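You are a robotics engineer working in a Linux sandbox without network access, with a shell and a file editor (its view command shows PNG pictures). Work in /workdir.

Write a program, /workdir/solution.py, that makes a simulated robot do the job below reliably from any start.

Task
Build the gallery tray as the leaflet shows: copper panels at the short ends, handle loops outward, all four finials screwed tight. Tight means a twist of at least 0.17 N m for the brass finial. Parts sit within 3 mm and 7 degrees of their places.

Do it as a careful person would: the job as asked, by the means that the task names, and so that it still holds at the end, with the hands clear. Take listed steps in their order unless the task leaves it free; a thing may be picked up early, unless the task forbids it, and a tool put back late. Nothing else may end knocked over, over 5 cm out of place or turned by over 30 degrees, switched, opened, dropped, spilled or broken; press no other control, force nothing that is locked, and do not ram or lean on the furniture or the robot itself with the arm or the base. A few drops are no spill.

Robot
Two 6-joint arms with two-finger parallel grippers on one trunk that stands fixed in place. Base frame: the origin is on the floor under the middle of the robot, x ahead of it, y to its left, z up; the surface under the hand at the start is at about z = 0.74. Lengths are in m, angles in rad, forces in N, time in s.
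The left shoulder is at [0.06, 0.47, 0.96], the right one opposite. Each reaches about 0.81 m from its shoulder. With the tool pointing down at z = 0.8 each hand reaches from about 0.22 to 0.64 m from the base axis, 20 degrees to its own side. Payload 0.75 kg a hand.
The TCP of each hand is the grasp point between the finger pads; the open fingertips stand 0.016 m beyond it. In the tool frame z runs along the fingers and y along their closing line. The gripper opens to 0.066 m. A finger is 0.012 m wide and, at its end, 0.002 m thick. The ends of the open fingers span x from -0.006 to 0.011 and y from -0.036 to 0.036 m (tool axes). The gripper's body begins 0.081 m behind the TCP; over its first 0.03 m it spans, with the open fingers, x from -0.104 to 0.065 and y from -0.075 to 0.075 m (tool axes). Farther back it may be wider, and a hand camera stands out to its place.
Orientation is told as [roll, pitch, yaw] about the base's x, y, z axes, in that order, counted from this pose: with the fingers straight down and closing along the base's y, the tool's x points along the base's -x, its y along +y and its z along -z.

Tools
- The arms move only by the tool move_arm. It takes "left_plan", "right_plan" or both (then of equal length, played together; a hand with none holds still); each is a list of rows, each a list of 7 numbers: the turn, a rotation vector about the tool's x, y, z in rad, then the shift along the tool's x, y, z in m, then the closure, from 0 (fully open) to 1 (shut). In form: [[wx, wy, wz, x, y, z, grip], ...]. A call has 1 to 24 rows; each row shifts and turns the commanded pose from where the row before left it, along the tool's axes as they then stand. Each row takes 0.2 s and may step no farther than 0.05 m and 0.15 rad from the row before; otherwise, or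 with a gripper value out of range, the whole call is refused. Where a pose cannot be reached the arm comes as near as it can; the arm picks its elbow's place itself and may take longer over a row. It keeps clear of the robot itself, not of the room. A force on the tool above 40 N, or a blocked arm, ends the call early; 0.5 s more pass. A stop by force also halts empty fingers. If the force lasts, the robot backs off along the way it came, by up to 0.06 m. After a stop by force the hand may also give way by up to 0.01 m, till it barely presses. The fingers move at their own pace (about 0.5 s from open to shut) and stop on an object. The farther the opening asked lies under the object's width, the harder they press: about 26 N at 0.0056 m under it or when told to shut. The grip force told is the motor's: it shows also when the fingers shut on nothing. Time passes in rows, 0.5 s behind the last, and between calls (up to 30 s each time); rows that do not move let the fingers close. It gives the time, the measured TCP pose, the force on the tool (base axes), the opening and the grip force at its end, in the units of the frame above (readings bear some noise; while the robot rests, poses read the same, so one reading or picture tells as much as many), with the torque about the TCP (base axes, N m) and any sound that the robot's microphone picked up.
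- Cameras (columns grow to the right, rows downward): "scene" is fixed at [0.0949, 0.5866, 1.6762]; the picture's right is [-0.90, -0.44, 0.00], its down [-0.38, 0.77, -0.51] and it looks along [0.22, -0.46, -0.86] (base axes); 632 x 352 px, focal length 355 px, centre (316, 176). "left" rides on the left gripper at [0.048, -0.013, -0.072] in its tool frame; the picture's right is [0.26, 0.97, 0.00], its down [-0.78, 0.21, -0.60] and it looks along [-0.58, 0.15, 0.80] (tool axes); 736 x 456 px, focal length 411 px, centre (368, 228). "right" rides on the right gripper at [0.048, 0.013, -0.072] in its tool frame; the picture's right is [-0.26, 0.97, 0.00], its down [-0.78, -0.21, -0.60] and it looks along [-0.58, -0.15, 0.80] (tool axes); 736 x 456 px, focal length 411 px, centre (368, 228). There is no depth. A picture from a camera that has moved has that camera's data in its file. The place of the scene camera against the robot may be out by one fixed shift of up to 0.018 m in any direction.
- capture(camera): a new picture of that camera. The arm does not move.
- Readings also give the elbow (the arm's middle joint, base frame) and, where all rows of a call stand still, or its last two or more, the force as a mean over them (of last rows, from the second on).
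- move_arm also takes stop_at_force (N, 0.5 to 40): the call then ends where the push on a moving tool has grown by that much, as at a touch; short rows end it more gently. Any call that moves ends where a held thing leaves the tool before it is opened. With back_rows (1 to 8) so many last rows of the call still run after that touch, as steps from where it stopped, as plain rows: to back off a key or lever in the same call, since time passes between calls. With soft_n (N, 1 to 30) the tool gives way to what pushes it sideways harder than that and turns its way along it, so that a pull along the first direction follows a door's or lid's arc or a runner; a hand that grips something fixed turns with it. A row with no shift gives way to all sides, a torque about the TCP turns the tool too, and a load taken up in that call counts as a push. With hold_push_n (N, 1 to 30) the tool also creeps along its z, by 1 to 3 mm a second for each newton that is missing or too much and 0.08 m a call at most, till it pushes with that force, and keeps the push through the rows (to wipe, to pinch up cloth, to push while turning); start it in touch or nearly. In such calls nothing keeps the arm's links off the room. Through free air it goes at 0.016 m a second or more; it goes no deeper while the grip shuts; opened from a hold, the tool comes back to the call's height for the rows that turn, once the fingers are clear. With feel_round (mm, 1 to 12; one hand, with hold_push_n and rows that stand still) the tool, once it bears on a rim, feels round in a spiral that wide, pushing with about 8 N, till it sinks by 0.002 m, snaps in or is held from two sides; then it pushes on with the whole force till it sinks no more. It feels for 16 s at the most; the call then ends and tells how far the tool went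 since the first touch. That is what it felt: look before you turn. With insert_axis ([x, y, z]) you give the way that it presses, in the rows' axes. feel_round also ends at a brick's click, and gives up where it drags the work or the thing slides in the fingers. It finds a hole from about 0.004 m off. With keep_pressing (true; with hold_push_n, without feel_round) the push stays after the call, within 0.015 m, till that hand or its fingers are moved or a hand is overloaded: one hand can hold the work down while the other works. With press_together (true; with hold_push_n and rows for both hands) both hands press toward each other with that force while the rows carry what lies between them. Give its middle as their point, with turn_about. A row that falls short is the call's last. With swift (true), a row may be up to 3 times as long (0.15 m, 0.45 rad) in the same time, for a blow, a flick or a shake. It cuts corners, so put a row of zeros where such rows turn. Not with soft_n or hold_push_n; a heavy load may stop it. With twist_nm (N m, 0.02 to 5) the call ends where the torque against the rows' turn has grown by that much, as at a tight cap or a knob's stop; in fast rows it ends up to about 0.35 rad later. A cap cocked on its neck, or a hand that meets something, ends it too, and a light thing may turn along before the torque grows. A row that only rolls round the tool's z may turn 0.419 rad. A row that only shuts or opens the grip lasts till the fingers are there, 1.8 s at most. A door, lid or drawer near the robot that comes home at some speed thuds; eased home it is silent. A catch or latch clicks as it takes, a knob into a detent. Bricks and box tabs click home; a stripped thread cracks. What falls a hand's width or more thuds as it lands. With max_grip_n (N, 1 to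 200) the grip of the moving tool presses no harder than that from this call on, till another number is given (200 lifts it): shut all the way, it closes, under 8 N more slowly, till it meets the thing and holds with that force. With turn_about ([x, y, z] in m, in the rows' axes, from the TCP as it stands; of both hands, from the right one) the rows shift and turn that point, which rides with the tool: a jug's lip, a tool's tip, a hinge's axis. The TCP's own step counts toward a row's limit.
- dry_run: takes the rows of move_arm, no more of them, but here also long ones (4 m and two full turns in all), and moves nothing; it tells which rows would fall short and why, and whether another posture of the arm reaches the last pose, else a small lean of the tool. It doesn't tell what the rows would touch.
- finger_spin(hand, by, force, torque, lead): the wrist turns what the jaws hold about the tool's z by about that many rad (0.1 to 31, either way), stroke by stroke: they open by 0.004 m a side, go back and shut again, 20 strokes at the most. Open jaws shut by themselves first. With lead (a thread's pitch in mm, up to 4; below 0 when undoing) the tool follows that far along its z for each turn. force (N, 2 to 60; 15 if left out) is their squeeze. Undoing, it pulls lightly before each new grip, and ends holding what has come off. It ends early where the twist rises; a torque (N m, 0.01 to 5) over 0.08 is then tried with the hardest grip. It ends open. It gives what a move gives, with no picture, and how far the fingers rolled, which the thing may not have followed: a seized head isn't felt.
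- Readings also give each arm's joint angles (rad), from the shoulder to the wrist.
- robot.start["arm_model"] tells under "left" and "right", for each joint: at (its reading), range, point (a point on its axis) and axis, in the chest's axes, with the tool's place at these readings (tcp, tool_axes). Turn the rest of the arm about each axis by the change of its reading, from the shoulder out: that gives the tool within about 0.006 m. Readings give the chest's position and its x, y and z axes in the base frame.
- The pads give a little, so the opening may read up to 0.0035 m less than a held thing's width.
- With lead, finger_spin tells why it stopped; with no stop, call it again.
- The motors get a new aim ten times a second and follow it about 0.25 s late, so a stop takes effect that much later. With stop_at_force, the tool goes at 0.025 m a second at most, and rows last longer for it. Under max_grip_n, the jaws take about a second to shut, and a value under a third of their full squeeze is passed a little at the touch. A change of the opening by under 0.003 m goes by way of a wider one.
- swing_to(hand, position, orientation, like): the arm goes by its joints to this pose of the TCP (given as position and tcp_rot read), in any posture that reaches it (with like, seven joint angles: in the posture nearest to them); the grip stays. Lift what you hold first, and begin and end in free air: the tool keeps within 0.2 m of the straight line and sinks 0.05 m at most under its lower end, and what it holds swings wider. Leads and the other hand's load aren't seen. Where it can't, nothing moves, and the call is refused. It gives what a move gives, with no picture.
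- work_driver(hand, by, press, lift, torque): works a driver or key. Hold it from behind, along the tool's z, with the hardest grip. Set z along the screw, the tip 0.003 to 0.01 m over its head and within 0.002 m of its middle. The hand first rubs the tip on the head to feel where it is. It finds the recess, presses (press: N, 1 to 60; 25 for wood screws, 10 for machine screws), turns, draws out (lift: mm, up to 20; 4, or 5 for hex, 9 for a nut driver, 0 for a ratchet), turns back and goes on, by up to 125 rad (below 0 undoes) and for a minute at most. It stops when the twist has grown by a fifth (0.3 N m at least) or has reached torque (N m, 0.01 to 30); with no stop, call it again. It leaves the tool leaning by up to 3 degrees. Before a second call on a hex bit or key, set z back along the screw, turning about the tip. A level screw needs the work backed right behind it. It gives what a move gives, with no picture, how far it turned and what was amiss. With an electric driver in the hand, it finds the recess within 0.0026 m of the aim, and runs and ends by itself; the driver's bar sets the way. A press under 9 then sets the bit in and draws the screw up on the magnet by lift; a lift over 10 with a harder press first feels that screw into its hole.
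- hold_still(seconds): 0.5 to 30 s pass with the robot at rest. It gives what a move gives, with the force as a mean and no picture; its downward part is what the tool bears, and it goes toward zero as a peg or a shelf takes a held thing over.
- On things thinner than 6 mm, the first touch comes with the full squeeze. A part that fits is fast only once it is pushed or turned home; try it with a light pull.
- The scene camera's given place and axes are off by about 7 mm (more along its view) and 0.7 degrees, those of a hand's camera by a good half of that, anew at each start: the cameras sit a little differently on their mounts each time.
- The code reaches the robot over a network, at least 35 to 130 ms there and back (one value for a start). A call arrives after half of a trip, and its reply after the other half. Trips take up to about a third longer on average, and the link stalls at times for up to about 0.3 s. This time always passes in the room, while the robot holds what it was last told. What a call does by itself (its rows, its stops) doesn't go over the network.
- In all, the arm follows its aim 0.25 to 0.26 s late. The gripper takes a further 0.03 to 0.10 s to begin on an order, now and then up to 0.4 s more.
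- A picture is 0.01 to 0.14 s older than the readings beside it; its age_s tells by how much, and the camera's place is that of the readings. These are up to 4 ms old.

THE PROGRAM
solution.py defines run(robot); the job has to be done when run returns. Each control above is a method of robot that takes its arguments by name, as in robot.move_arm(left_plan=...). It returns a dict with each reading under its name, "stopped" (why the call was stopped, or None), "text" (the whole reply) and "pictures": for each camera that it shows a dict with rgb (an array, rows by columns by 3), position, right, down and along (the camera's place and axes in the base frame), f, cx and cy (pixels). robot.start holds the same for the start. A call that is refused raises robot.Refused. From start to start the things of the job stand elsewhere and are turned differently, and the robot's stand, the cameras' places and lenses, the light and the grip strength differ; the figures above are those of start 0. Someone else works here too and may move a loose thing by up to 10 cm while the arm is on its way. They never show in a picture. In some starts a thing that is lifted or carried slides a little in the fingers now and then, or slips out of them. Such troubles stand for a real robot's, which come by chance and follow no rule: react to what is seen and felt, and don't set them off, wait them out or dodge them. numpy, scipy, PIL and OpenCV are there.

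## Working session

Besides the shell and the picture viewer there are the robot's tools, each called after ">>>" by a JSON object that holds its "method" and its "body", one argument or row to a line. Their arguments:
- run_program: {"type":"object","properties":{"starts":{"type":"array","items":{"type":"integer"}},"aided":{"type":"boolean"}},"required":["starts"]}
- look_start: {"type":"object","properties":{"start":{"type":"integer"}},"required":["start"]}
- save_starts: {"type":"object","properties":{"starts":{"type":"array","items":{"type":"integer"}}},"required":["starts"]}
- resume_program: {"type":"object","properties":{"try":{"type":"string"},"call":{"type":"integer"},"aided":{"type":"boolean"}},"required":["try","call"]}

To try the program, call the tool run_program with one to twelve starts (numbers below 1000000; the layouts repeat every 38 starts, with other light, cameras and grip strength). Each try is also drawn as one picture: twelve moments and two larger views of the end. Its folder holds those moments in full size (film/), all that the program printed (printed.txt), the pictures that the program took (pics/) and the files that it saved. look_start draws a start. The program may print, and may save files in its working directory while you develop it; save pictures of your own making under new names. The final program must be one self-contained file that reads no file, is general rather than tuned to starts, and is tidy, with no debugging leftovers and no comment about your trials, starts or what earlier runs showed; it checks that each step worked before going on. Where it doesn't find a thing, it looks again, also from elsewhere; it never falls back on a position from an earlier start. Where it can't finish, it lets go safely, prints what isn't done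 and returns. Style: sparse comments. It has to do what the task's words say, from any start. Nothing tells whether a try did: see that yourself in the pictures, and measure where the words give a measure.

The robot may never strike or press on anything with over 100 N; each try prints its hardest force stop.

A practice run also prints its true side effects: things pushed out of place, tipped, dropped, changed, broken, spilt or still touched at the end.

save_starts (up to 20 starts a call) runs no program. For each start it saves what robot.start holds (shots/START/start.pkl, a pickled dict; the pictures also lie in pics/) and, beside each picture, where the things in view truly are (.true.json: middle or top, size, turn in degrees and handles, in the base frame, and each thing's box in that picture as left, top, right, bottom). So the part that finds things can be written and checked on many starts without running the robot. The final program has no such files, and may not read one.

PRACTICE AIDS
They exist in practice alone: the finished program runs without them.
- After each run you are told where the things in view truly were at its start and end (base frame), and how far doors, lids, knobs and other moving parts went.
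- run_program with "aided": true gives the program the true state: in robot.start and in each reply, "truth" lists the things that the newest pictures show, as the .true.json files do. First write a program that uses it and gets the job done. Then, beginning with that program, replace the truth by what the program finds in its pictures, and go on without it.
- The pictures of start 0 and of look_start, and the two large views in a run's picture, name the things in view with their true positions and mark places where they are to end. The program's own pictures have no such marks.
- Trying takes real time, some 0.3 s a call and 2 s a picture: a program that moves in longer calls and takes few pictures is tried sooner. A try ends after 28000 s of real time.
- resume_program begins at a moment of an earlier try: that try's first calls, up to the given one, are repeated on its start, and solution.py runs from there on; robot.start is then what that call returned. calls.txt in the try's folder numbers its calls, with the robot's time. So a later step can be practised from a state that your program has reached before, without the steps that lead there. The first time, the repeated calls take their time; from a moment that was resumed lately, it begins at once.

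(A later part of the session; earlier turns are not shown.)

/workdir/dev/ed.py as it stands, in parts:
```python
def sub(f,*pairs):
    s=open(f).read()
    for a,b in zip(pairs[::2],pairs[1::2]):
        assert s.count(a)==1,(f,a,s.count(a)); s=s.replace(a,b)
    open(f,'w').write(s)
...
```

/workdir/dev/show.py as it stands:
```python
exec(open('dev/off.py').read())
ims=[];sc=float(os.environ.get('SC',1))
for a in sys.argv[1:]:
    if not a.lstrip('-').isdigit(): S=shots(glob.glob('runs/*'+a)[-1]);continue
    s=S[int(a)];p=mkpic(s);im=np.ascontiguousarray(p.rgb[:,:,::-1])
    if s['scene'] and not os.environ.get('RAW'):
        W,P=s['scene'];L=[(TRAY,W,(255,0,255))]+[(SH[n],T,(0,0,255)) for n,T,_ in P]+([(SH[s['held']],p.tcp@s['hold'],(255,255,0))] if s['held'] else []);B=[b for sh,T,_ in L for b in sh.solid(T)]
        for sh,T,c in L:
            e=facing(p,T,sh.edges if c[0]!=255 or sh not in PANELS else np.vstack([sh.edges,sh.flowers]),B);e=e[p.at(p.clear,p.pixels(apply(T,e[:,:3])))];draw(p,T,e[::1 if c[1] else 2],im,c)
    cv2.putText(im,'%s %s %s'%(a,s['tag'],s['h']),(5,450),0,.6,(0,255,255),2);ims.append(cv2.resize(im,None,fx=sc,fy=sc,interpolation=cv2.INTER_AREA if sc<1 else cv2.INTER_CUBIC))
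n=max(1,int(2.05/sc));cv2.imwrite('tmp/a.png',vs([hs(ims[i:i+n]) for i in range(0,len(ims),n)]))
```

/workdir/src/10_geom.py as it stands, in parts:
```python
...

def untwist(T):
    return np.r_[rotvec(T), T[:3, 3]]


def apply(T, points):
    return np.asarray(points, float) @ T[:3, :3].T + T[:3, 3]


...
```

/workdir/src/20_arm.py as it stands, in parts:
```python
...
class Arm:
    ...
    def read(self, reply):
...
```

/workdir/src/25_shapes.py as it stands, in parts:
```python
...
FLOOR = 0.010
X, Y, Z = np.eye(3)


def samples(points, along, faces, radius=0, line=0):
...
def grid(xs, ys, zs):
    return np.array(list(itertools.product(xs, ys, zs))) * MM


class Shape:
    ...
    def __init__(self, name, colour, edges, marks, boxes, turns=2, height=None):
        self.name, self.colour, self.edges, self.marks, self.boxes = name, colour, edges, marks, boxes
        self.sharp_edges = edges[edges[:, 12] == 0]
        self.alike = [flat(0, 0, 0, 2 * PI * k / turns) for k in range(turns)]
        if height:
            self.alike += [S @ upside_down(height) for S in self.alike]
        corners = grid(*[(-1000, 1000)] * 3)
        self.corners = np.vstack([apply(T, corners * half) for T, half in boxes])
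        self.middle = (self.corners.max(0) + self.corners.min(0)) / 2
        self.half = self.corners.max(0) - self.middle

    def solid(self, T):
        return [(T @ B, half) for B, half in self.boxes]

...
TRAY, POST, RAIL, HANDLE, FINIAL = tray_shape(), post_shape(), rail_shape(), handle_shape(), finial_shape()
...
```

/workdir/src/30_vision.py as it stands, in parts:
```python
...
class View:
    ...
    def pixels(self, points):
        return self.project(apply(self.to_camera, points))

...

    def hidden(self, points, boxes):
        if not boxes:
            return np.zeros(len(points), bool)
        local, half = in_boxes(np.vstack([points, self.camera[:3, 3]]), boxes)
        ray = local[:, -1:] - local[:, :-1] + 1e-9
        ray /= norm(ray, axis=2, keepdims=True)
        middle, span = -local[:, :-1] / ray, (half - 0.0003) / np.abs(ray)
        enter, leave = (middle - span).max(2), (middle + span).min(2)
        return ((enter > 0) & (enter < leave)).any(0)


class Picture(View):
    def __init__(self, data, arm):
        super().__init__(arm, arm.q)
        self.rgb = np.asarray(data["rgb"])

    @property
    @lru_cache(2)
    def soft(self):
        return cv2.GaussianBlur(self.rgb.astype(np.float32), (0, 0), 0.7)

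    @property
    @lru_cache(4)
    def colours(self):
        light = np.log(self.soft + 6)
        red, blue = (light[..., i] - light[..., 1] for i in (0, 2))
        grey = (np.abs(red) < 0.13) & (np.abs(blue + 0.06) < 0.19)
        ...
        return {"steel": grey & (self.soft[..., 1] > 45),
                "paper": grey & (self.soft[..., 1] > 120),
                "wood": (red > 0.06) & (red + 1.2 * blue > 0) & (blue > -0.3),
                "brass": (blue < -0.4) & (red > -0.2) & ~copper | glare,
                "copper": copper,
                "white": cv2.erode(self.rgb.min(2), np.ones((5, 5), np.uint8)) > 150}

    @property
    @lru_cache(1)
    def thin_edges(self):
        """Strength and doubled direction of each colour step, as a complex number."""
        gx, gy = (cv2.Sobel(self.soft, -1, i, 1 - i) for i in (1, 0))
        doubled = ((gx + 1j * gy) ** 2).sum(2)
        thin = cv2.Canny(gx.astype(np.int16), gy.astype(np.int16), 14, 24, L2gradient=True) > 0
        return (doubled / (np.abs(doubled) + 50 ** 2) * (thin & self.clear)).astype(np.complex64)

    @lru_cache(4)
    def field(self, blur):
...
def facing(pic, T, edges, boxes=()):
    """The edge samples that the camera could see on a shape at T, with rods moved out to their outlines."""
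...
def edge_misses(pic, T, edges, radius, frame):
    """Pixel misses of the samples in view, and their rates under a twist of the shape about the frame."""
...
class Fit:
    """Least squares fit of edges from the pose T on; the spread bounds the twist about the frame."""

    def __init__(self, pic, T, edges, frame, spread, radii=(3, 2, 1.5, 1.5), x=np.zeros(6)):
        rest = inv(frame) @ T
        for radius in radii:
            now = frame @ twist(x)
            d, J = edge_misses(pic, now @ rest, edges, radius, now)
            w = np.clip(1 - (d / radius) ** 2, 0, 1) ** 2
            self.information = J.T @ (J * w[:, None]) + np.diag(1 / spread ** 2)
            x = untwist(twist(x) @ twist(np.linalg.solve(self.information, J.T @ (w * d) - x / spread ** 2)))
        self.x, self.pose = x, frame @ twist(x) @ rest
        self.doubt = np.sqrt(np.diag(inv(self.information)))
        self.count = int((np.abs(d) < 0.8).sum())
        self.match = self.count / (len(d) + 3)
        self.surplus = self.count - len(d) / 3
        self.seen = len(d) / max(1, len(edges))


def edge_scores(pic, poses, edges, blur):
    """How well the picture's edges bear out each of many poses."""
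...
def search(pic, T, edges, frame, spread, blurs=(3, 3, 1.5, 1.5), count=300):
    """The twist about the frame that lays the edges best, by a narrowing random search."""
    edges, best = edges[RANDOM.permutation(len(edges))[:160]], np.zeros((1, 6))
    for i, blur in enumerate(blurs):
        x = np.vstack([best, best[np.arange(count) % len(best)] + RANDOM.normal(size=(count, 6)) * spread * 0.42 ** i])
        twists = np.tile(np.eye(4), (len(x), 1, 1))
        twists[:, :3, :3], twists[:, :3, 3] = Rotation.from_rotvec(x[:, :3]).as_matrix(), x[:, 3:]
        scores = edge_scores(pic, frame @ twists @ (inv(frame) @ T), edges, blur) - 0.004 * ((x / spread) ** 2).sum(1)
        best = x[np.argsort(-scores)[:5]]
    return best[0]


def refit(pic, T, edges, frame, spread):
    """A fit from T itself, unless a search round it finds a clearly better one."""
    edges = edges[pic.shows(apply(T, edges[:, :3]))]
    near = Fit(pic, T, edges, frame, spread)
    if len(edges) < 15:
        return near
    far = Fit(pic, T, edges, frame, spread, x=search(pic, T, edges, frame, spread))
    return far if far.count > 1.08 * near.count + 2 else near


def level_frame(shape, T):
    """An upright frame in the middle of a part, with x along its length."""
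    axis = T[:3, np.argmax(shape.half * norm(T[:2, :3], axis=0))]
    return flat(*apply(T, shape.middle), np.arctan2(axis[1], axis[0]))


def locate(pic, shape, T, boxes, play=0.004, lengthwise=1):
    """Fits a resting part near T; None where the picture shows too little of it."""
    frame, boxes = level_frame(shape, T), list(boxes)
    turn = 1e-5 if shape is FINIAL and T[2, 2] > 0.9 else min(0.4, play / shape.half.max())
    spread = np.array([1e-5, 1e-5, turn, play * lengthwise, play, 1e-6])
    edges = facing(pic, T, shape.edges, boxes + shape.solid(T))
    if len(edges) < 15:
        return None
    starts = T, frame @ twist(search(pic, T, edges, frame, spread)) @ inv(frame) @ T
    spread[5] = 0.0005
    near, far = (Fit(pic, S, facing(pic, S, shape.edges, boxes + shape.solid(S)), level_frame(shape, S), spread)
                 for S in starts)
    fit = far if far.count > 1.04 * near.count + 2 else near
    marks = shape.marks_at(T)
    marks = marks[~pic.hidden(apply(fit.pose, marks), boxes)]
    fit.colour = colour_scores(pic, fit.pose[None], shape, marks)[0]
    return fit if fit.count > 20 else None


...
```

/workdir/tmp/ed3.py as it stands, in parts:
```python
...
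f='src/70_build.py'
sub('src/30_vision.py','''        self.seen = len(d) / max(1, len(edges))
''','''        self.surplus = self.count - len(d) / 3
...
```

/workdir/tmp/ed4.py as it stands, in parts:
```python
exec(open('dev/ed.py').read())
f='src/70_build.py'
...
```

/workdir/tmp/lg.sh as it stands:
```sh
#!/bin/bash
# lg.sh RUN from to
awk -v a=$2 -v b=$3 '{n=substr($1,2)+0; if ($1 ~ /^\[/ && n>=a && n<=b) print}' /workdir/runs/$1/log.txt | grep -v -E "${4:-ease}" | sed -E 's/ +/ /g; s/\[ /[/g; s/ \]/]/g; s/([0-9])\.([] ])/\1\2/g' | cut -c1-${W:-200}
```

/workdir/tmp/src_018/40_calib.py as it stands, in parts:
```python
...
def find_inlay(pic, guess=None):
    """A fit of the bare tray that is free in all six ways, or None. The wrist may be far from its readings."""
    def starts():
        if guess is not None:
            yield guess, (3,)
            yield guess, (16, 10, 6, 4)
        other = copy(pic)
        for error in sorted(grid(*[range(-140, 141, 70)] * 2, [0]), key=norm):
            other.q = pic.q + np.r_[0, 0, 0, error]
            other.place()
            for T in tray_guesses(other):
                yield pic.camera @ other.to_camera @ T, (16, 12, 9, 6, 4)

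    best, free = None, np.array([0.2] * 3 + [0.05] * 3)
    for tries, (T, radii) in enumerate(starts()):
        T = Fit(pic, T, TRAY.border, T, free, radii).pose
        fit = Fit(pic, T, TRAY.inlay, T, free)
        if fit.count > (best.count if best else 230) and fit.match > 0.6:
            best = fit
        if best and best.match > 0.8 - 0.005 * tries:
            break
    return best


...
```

```bash
cd /workdir && export OMP_NUM_THREADS=1; for a in "1001 215 230" "1009 212 226" "77 560 572" "19 850 872" "107 930 942" "81 186 200" "98 392 410"; do set -- $a; echo == $1; W=150 tmp/lg.sh 020_start$1 $2 $3 "ease|sink|thread"; done; SC=0.5 python3 dev/show.py 020_start1001 65 66 020_start1009 65 66 020_start77 139 140 020_start19 182 183 185 186 020_start107 199 200 020_start81 62 63 020_start98 119 120
```

```text
== 1001
[220 360s p66] seated -0.901 [-0.3 0.8] [-2.6 4.7 2.9]
[221 361s p66] TROUBLE a post is not where it should be
[225 370s p67] sighted 0.683 1 [478.5 -4.3 750] 1
[227 374s p68] sighted 0.617 1 [480.8 121.8 750] 1
== 1009
[217 348s p66] seated -1.44 [-0.2 0.6] [-1.1 1.9 2.5]
[218 349s p66] TROUBLE a post is not where it should be
[222 358s p67] sighted 0.636 1 [497 147.6 749.9] 1
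== 77
[560 862s p138] part none
[563 866s p139] part 30 0.254 0 [0 -0 22.1 -0.6 10 0]
[565 868s p140] part 29 0.2 0 [0 -0 14.2 -0.4 12.1 0]
[565 868s p140] TROUBLE a rail is not where it should be
[567 869s p141] sighted 0.769 1 [337.5 -45.4 739.8] 1
[569 872s p142] found 1.66 [337.4 -45.5 743.8] 1
[569 872s p142] MOVE rail 0.969 right [337.4 -45.5 743.8] [391.3 -101.6 790.4] 0 -20 
[571 876s p143] part 94 0.783 0.963 [-0 -0 1.3 0.1 0.2 0.9]
== 19
[854 1319s p182] tray 186 0.873 [0.1 0.2 -0.3 -0.3 0.1 0.2] [1 0.9 1 0.1 0.2 0.3]
[854 1319s p182] part 70 0.729 0.955 [0 -0 0 0.6 0.3 0.1]
[854 1319s p182] MOVE finial 8.42 right [669.6 -185.9 753.9] [235 30 740] -30 9 RELAY 
[857 1330s p183] part none
[857 1330s p183] TROUBLE a finial is not where it should be
[859 1333s p184] sighted 0.726 1 [669.4 -186.5 739.9] 1
[861 1336s p185] found 1.8 [669.2 -185.8 753.9] 1
[861 1336s p185] MOVE finial 8.3 right [669.2 -185.8 753.9] [235 30 740] -30 9 RELAY 
[863 1345s p186] part none
[863 1345s p186] TROUBLE a finial is not where it should be
[865 1348s p187] sighted 0.777 1 [669.3 -186.1 739.8] 1
[867 1351s p188] found 1.83 [669.2 -186.2 753.9] 1
[867 1351s p188] MOVE finial 7.42 right [669.2 -186.2 753.9] [235 120 740] 30 -3 RELAY 
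[869 1357s p189] part 71 0.755 0.955 [-0 -0 0 -0.2 -0 -0.2]
== 107
[931 1457s p198] part none
[934 1461s p199] part none
[936 1463s p200] part none
[936 1463s p200] TROUBLE a finial is not where it should be
[939 1472s p201] sighted 0.605 0.714 [429.4 170.6 762] -5.84e-06
== 81
[187 311s p61] tray 360 0.909 [0.5 0.7 -5.8 0.9 0.5 0.2] [0.9 0.8 0.7 0.1 0 0.1]
[187 311s p61] part 52 0.658 0.92 [-0 -0 -8.2 -0.3 0 -0]
[187 311s p61] MOVE post 3.73 left [386.6 217.9 760.1] [422 -126.1 750.3] 45 -7 
[190 321s p62] part none
[192 323s p63] part 42 0.378 0.46 [0 0 -234.1 -13.7 -2.5 -0]
[192 323s p63] TROUBLE a post is not where it should be
[194 327s p64] sighted 0.626 1 [435.7 197 750] 1.24e-05
[196 330s p65] found 1.29 [368.9 195.5 750.1] -8.79e-06
[196 330s p65] MOVE post 3.37 left [368.9 195.5 750.1] [543.6 2.2 750.2] 45 -7 
[198 337s p66] part 39 0.328 0.92 [1.1 0 0 0.1 -0 -0.1]
[200 339s p67] part 61 0.43 0.92 [18.7 -0 0 0 -0.1 -0.3]
== 98
[394 633s p118] seated 0.452 [2.3 13.5] [-1.1 8 3.9]
[398 639s p119] tray 879 0.803 [0.7 -0.6 -2.5 0.5 -0.2 0.6] [0.8 0.6 0.4 0.1 0.1 0.2]
[398 639s p119] part 23 0.225 0.23 [-0 -0 64.3 0.3 0.1 -0]
[400 640s p120] tray 902 0.827 [0.4 -0.1 0.1 -0.2 -0.2 0.3] [0.8 0.7 0.4 0.1 0.1 0.2]
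[400 640s p120] part none
[400 640s p120] TROUBLE a post is not where it should be
[402 643s p121] sighted 0.778 1 [303.6 304.7 749.8] 4.28e-06
[404 645s p122] found 1.6 [302.9 285.1 749.8] -8.82e-07
[404 645s p122] MOVE post 4.4 left [302.9 285.1 749.8] [301.8 235.7 750.3] -45 11 
[406 654s p123] part 90 0.756 0.92 [-2.7 -0 -0 -0.2 -0.1 0.5]
```

View /workdir/tmp/a.png

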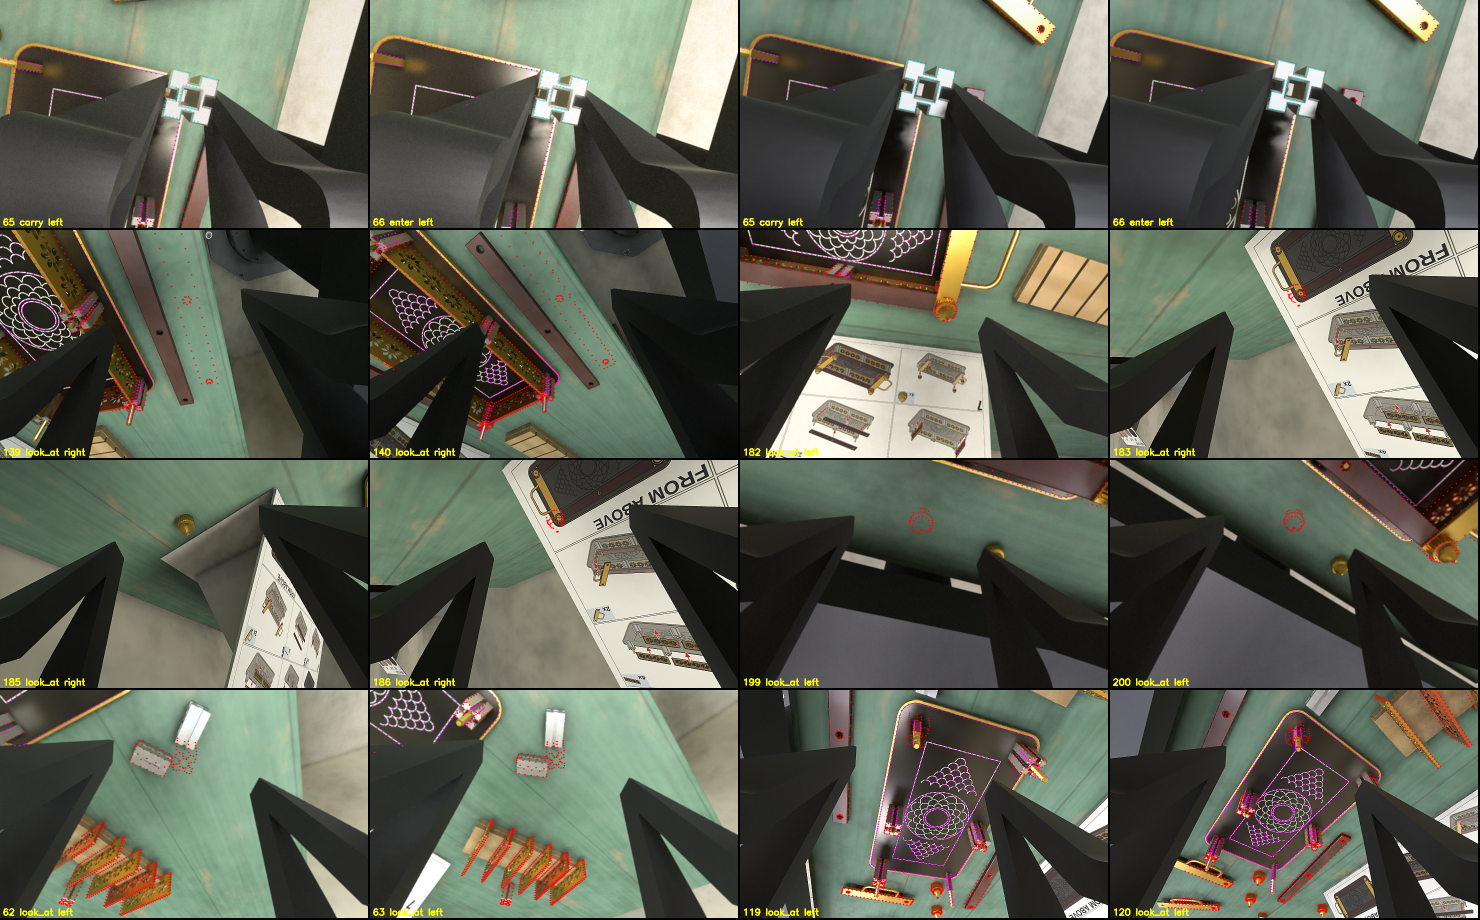

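```bash
cd /workdir && export OMP_NUM_THREADS=1; cp -r src tmp/src_020; cat > tmp/ed1.py <<'E'
exec(open('dev/ed.py').read())
f='src/30_vision.py'
sub(f,'''    @lru_cache(2)
    def soft''','''    @lru_cache(3)
    def soft''','''    @lru_cache(1)
    def thin_edges''','''    @lru_cache(3)
    def thin_edges''',
'''    def hidden(self, points, boxes):''','''    def covered(self, boxes):
        mask = np.zeros(self.size[::-1], np.uint8)
        for T, half in boxes:
            cv2.fillConvexPoly(mask, cv2.convexHull(self.pixels(apply(T, CUBE * half)).astype(np.int32)), 1)
        return cv2.dilate(mask, np.ones((5, 5), np.uint8)) > 0

    def hidden(self, points, boxes):''',
'''    """Least squares fit of edges from the pose T on; the spread bounds the twist about the frame."""

    def __init__(self, pic, T, edges, frame, spread, radii=(3, 2, 1.5, 1.5), x=np.zeros(6)):''',
'''    """Least squares fit of each picture's edges from the pose T on; the spread bounds the twist about the frame."""

    def __init__(self, edges, T, frame, spread, radii=(3, 2, 1.5, 1.5), x=np.zeros(6)):''',
'''            d, J = edge_misses(pic, now @ rest, edges, radius, now)
''','''            d, J = map(np.concatenate, zip(*[edge_misses(pic, now @ rest, edges[pic], radius, now) for pic in edges]))
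''','self.seen = len(d) / max(1, len(edges))','self.seen = len(d) / max(1, sum(map(len, edges.values())))',
'near = Fit(pic, T, edges, frame, spread)','near = Fit({pic: edges}, T, frame, spread)',
'far = Fit(pic, T, edges, frame, spread, x=','far = Fit({pic: edges}, T, frame, spread, x=',
'Fit(pic, S, facing(pic, S, shape.edges, boxes + shape.solid(S)), level_frame(shape, S), spread)','Fit({pic: facing(pic, S, shape.edges, boxes + shape.solid(S))}, S, level_frame(shape, S), spread)',
'''        twists = np.tile(np.eye(4), (len(x), 1, 1))
        twists[:, :3, :3], twists[:, :3, 3] = Rotation.from_rotvec(x[:, :3]).as_matrix(), x[:, 3:]
        scores = edge_scores(pic, frame @ twists @''','''        scores = edge_scores(pic, frame @ twists(x) @''')
sub('src/40_calib.py','Fit(pic, T, TRAY.border, T, free, radii)','Fit({pic: TRAY.border}, T, T, free, radii)','Fit(pic, T, TRAY.inlay, T, free)','Fit({pic: TRAY.inlay}, T, T, free)')
sub('src/10_geom.py','''def untwist(T):''','''def twists(rows):
    out = np.tile(np.eye(4), (len(rows), 1, 1))
    out[:, :3, :3], out[:, :3, 3] = Rotation.from_rotvec(rows[:, :3]).as_matrix(), rows[:, 3:]
    return out


def untwist(T):''')
sub('src/25_shapes.py','''        corners = grid(*[(-1000, 1000)] * 3)
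        self.corners = np.vstack([apply(T, corners * half) for T, half in boxes])''','''        self.corners = np.vstack([apply(T, CUBE * half) for T, half in boxes])''',
'X, Y, Z = np.eye(3)\n','X, Y, Z = np.eye(3)\nCUBE = np.array(list(itertools.product((-1, 1), repeat=3)))\n')
E
python3 tmp/ed1.py; for r in 020_start20 020_start81 020_start98 020_start107 020_start1003 018_start1 018_start13 018_start15 018_start20; do echo $r; grep -E "TROUBLE|found" runs/$r/log.txt | grep -v "dev drop" | cut -c1-100 | head -8; done
```

```text
020_start20
[100 185s p43] TROUBLE stopped in row 13 (left hand): the held thing left the tool; the commanded po
[265 490s p105]     found 1.71 [449.4  86.  770.1] 1
[276 506s p107] TROUBLE stopped in row 9 (left hand): the held thing left the tool; the commanded po
[283 513s p109]     found 1.63 [389.2 507.  760.1] 1
[360 634s p123] TROUBLE the post is not in the fingers
[366 645s p125]     found 1.58 [476.4  -0.3 769.9] 1
[441 779s p138] TROUBLE the post does not go in
[522 924s p152] TROUBLE the post does not go in
020_start81
[155 262s p54] TROUBLE stopped in row 16 (left hand): the held thing left the tool; the commanded po
[161 269s p56]     found 1.49 [422.9 212.2 749.9] -3.73e-06
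[192 323s p63] TROUBLE a post is not where it should be
[196 330s p65]     found 1.29 [368.9 195.5 750.1] -8.79e-06
[312 518s p84] TROUBLE a post or its place is out of reach
[312 518s p84] TROUBLE a post or its place is out of reach
[312 518s p84] TROUBLE a post or its place is out of reach
[312 518s p84] TROUBLE a post or its place is out of reach
020_start98
[158 294s p72]     found 1.5 [205.9 504.7 760. ] 1
[169 309s p74] TROUBLE the post is not in the fingers
[174 314s p76]     found 1.68 [495.  580.8 749.6] -1.24e-05
[263 445s p93] TROUBLE the post is not in the fingers
[268 451s p95]     found 1.62 [333.6 410.7 760. ] 1
[304 504s p102] TROUBLE the fingers do not get down to the post
[315 518s p104] TROUBLE the fingers do not get down to the post
[321 527s p105] TROUBLE the left arm fell short
020_start107
[105 183s p46] TROUBLE stopped in row 9 (left hand): the held thing left the tool; the commanded pos
[124 209s p54]     found 1.36 [534.2 382.2 760. ] 1
[936 1463s p200] TROUBLE a finial is not where it should be
[950 1499s p205]     found 1.39 [219.1 -35.  753.9] 1
020_start1003
[101 184s p43] TROUBLE the post is not in the fingers
[108 195s p46]     found 1.56 [464.8 556.9 760. ] 1
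018_start1
[157 269s p55] TROUBLE stopped in row 9 (left hand): the held thing left the tool; the commanded pos
[163 276s p57]     found 1.7 [305.  328.1 759.9] 1
[381 627s p100] TROUBLE stopped in row 7 (right hand): the held thing left the tool; the commanded p
[387 634s p102]     found 0.883 [715.9  78.4 741.4] -6.6e-06
[436 711s p111] TROUBLE the brass panel does not go in
[504 810s p124] TROUBLE the brass panel does not go in
[645 1021s p150] TROUBLE the right arm fell short
018_start13
[154 261s p54] TROUBLE stopped in row 3 (left hand): the held thing left the tool; the commanded pos
[160 267s p56]     found 1.57 [453.  215.2 749.9] 4.54e-10
[470 739s p116] TROUBLE the copper panel is not in the fingers
[614 986s p169]     found 0.859 [514.7  58.4 771.5] 1
[623 998s p171] TROUBLE the copper panel is not in the fingers
[710 1142s p207] TROUBLE a copper panel is nowhere to be seen
[772 1231s p220] TROUBLE the handle is not in the fingers
[778 1239s p222]     found 1.55 [ 454.9 -242.2  750.9] 1
018_start15
[101 165s p43] TROUBLE stopped in row 7 (left hand): the held thing left the tool; the commanded pos
[109 180s p46]     found 1.58 [430.3 567.2 750. ] 6.95e-10
[291 514s p81] TROUBLE the post does not go in
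[448 794s p111] TROUBLE the brass panel does not go in
[891 1577s p191] TROUBLE the finial is not in the fingers
[896 1583s p193]     found 1.11 [ 823.2 -158.9  752. ] 5.43e-06
[1005 1786s p211] TROUBLE a finial or its place is out of reach
[1005 1786s p211] TROUBLE a finial or its place is out of reach
018_start20
[403 662s p102] TROUBLE the brass panel does not go in
[482 781s p115] TROUBLE the brass panel does not go in
[556 893s p127] TROUBLE the brass panel does not go in
[606 967s p137] TROUBLE the copper panel is not in the fingers
[613 982s p139]     found 1.15 [373.2  41.2 752.4] 4.01e-09
[638 1016s p144] TROUBLE a copper panel or its place is out of reach
[638 1016s p144] TROUBLE a copper panel or its place is out of reach
[671 1065s p151] TROUBLE the fingers do not get down to the rail
```

```bash
cd /workdir && export OMP_NUM_THREADS=1; W=160 tmp/lg.sh 018_start1 372 390; W=160 tmp/lg.sh 018_start13 462 474;  W=160 tmp/lg.sh 018_start15 880 896; W=160 tmp/lg.sh 018_start20 596 613; SC=0.5 RAW=1 python3 dev/show.py 018_start1 101 102 018_start13 117 169 018_start15 191 192 193 018_start20 138 139 020_start20 44 45 124 125 020_start107 47 020_start81 55 56
```

```text
[373 616s p99] part 59 0.518 0.945 [-0 -0 -6.1 0.6 -0.5 -0.1]
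[377 620s p100] part 73 0.83 0.94 [0 0 10.2 -0.4 0 -0]
[379 624s p100] at grasp [-1.5 -0.4 0.7 -0.1 0.8 0.1]
[380 625s p100] gap 2.1 [-1.4 1.6 0.7 -0.1 1 0.3]
[381 627s p100] reply move_arm {'stopped': 'stopped in row 7 (right hand): the held thing left the tool; the commanded pose is now the measured one', 'stopped i
[381 627s p100] TROUBLE stopped in row 7 (right hand): the held thing left the tool; the commanded pose is now the measured one
[385 631s p101] sighted 0.656 1 [730.3 85.7 741.5] -4.3e-06
[385 631s p101] sighted 0.59 1 [409.7 -33.6 751] 3.72e-06
[387 634s p102] found 0.883 [715.9 78.4 741.4] -6.6e-06
[387 634s p102] MOVE brass panel 3.69 left [537.1 132.2 771.2] [393.8 -37.8 750.4] 20 -1 RELAY 
[390 643s p103] part 89 0.817 0.955 [0 0 -0.8 -0 0.1 -0]
[462 730s p115] part 91 0.835 0.94 [-0 -0 6.2 0.2 0.4 -0]
[466 733s p116] part 81 0.942 0.94 [0 0 -0.3 -0.8 -0 -0]
[468 736s p116] at grasp [-0.9 -0.5 -0.2 0 0.4 -0.8]
[469 737s p116] gap 2.2 [-4.2 -4.5 -2.1 0.2 1 -0.2]
[470 739s p116] TROUBLE the copper panel is not in the fingers
[473 743s p117] sighted 0.688 0.565 [493.4 402.4 751.9] 1
[881 1558s p189] tray 305 0.882 [0 0.2 5.2 0.5 -1.1 0.2] [1 0.9 1 0.1 0.1 0.2]
[881 1558s p189] part 74 0.725 0.955 [-0 -0 -0 0.2 0.1 0]
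[881 1558s p189] MOVE finial 4.62 right [450.7 -229.8 753.9] [280 0 740] 0 0 RELAY 
[883 1564s p190] part 61 0.587 0.955 [-0 -0 -0 -0.1 -0 0]
[887 1568s p191] part 52 0.52 0.955 [0 0 0 0.1 0.2 0.1]
[889 1572s p191] at grasp [0.9 3.2 5.2 0.8 0.6 1.9]
[890 1574s p191] gap 21.6 [1 3 -0.8 0.9 0.6 2.2]
[891 1577s p191] TROUBLE the finial is not in the fingers
[894 1580s p192] sighted 0.735 1 [508.8 -146 740] 1
[896 1583s p193] found 1.11 [823.2 -158.9 752] 5.43e-06
[896 1583s p193] MOVE finial 4.6 right [508.7 -145.8 753.9] [280 0 740] 0 0 RELAY 
[598 957s p136] part 81 0.9 0.701 [0 0 10.4 0.6 0.2 -0]
[602 961s p137] part 66 0.892 0.935 [0 0 0.5 -0.3 -0.1 -0.2]
[604 964s p137] at grasp [-2.4 -5.4 -2.5 -1.6 -0.1 1.2]
[605 965s p137] gap 2 [-2.8 -1.3 -0.7 -0.8 -0.2 1.4]
[606 967s p137] TROUBLE the copper panel is not in the fingers
[611 979s p138] sighted 0.868 1 [404.8 18.6 751.9] 2.47e-06
[613 982s p139] found 1.15 [373.2 41.2 752.4] 4.01e-09
[613 982s p139] MOVE copper panel 0.149 left [509.9 333.4 771.5] [422 132 749.9] 0 0 
```

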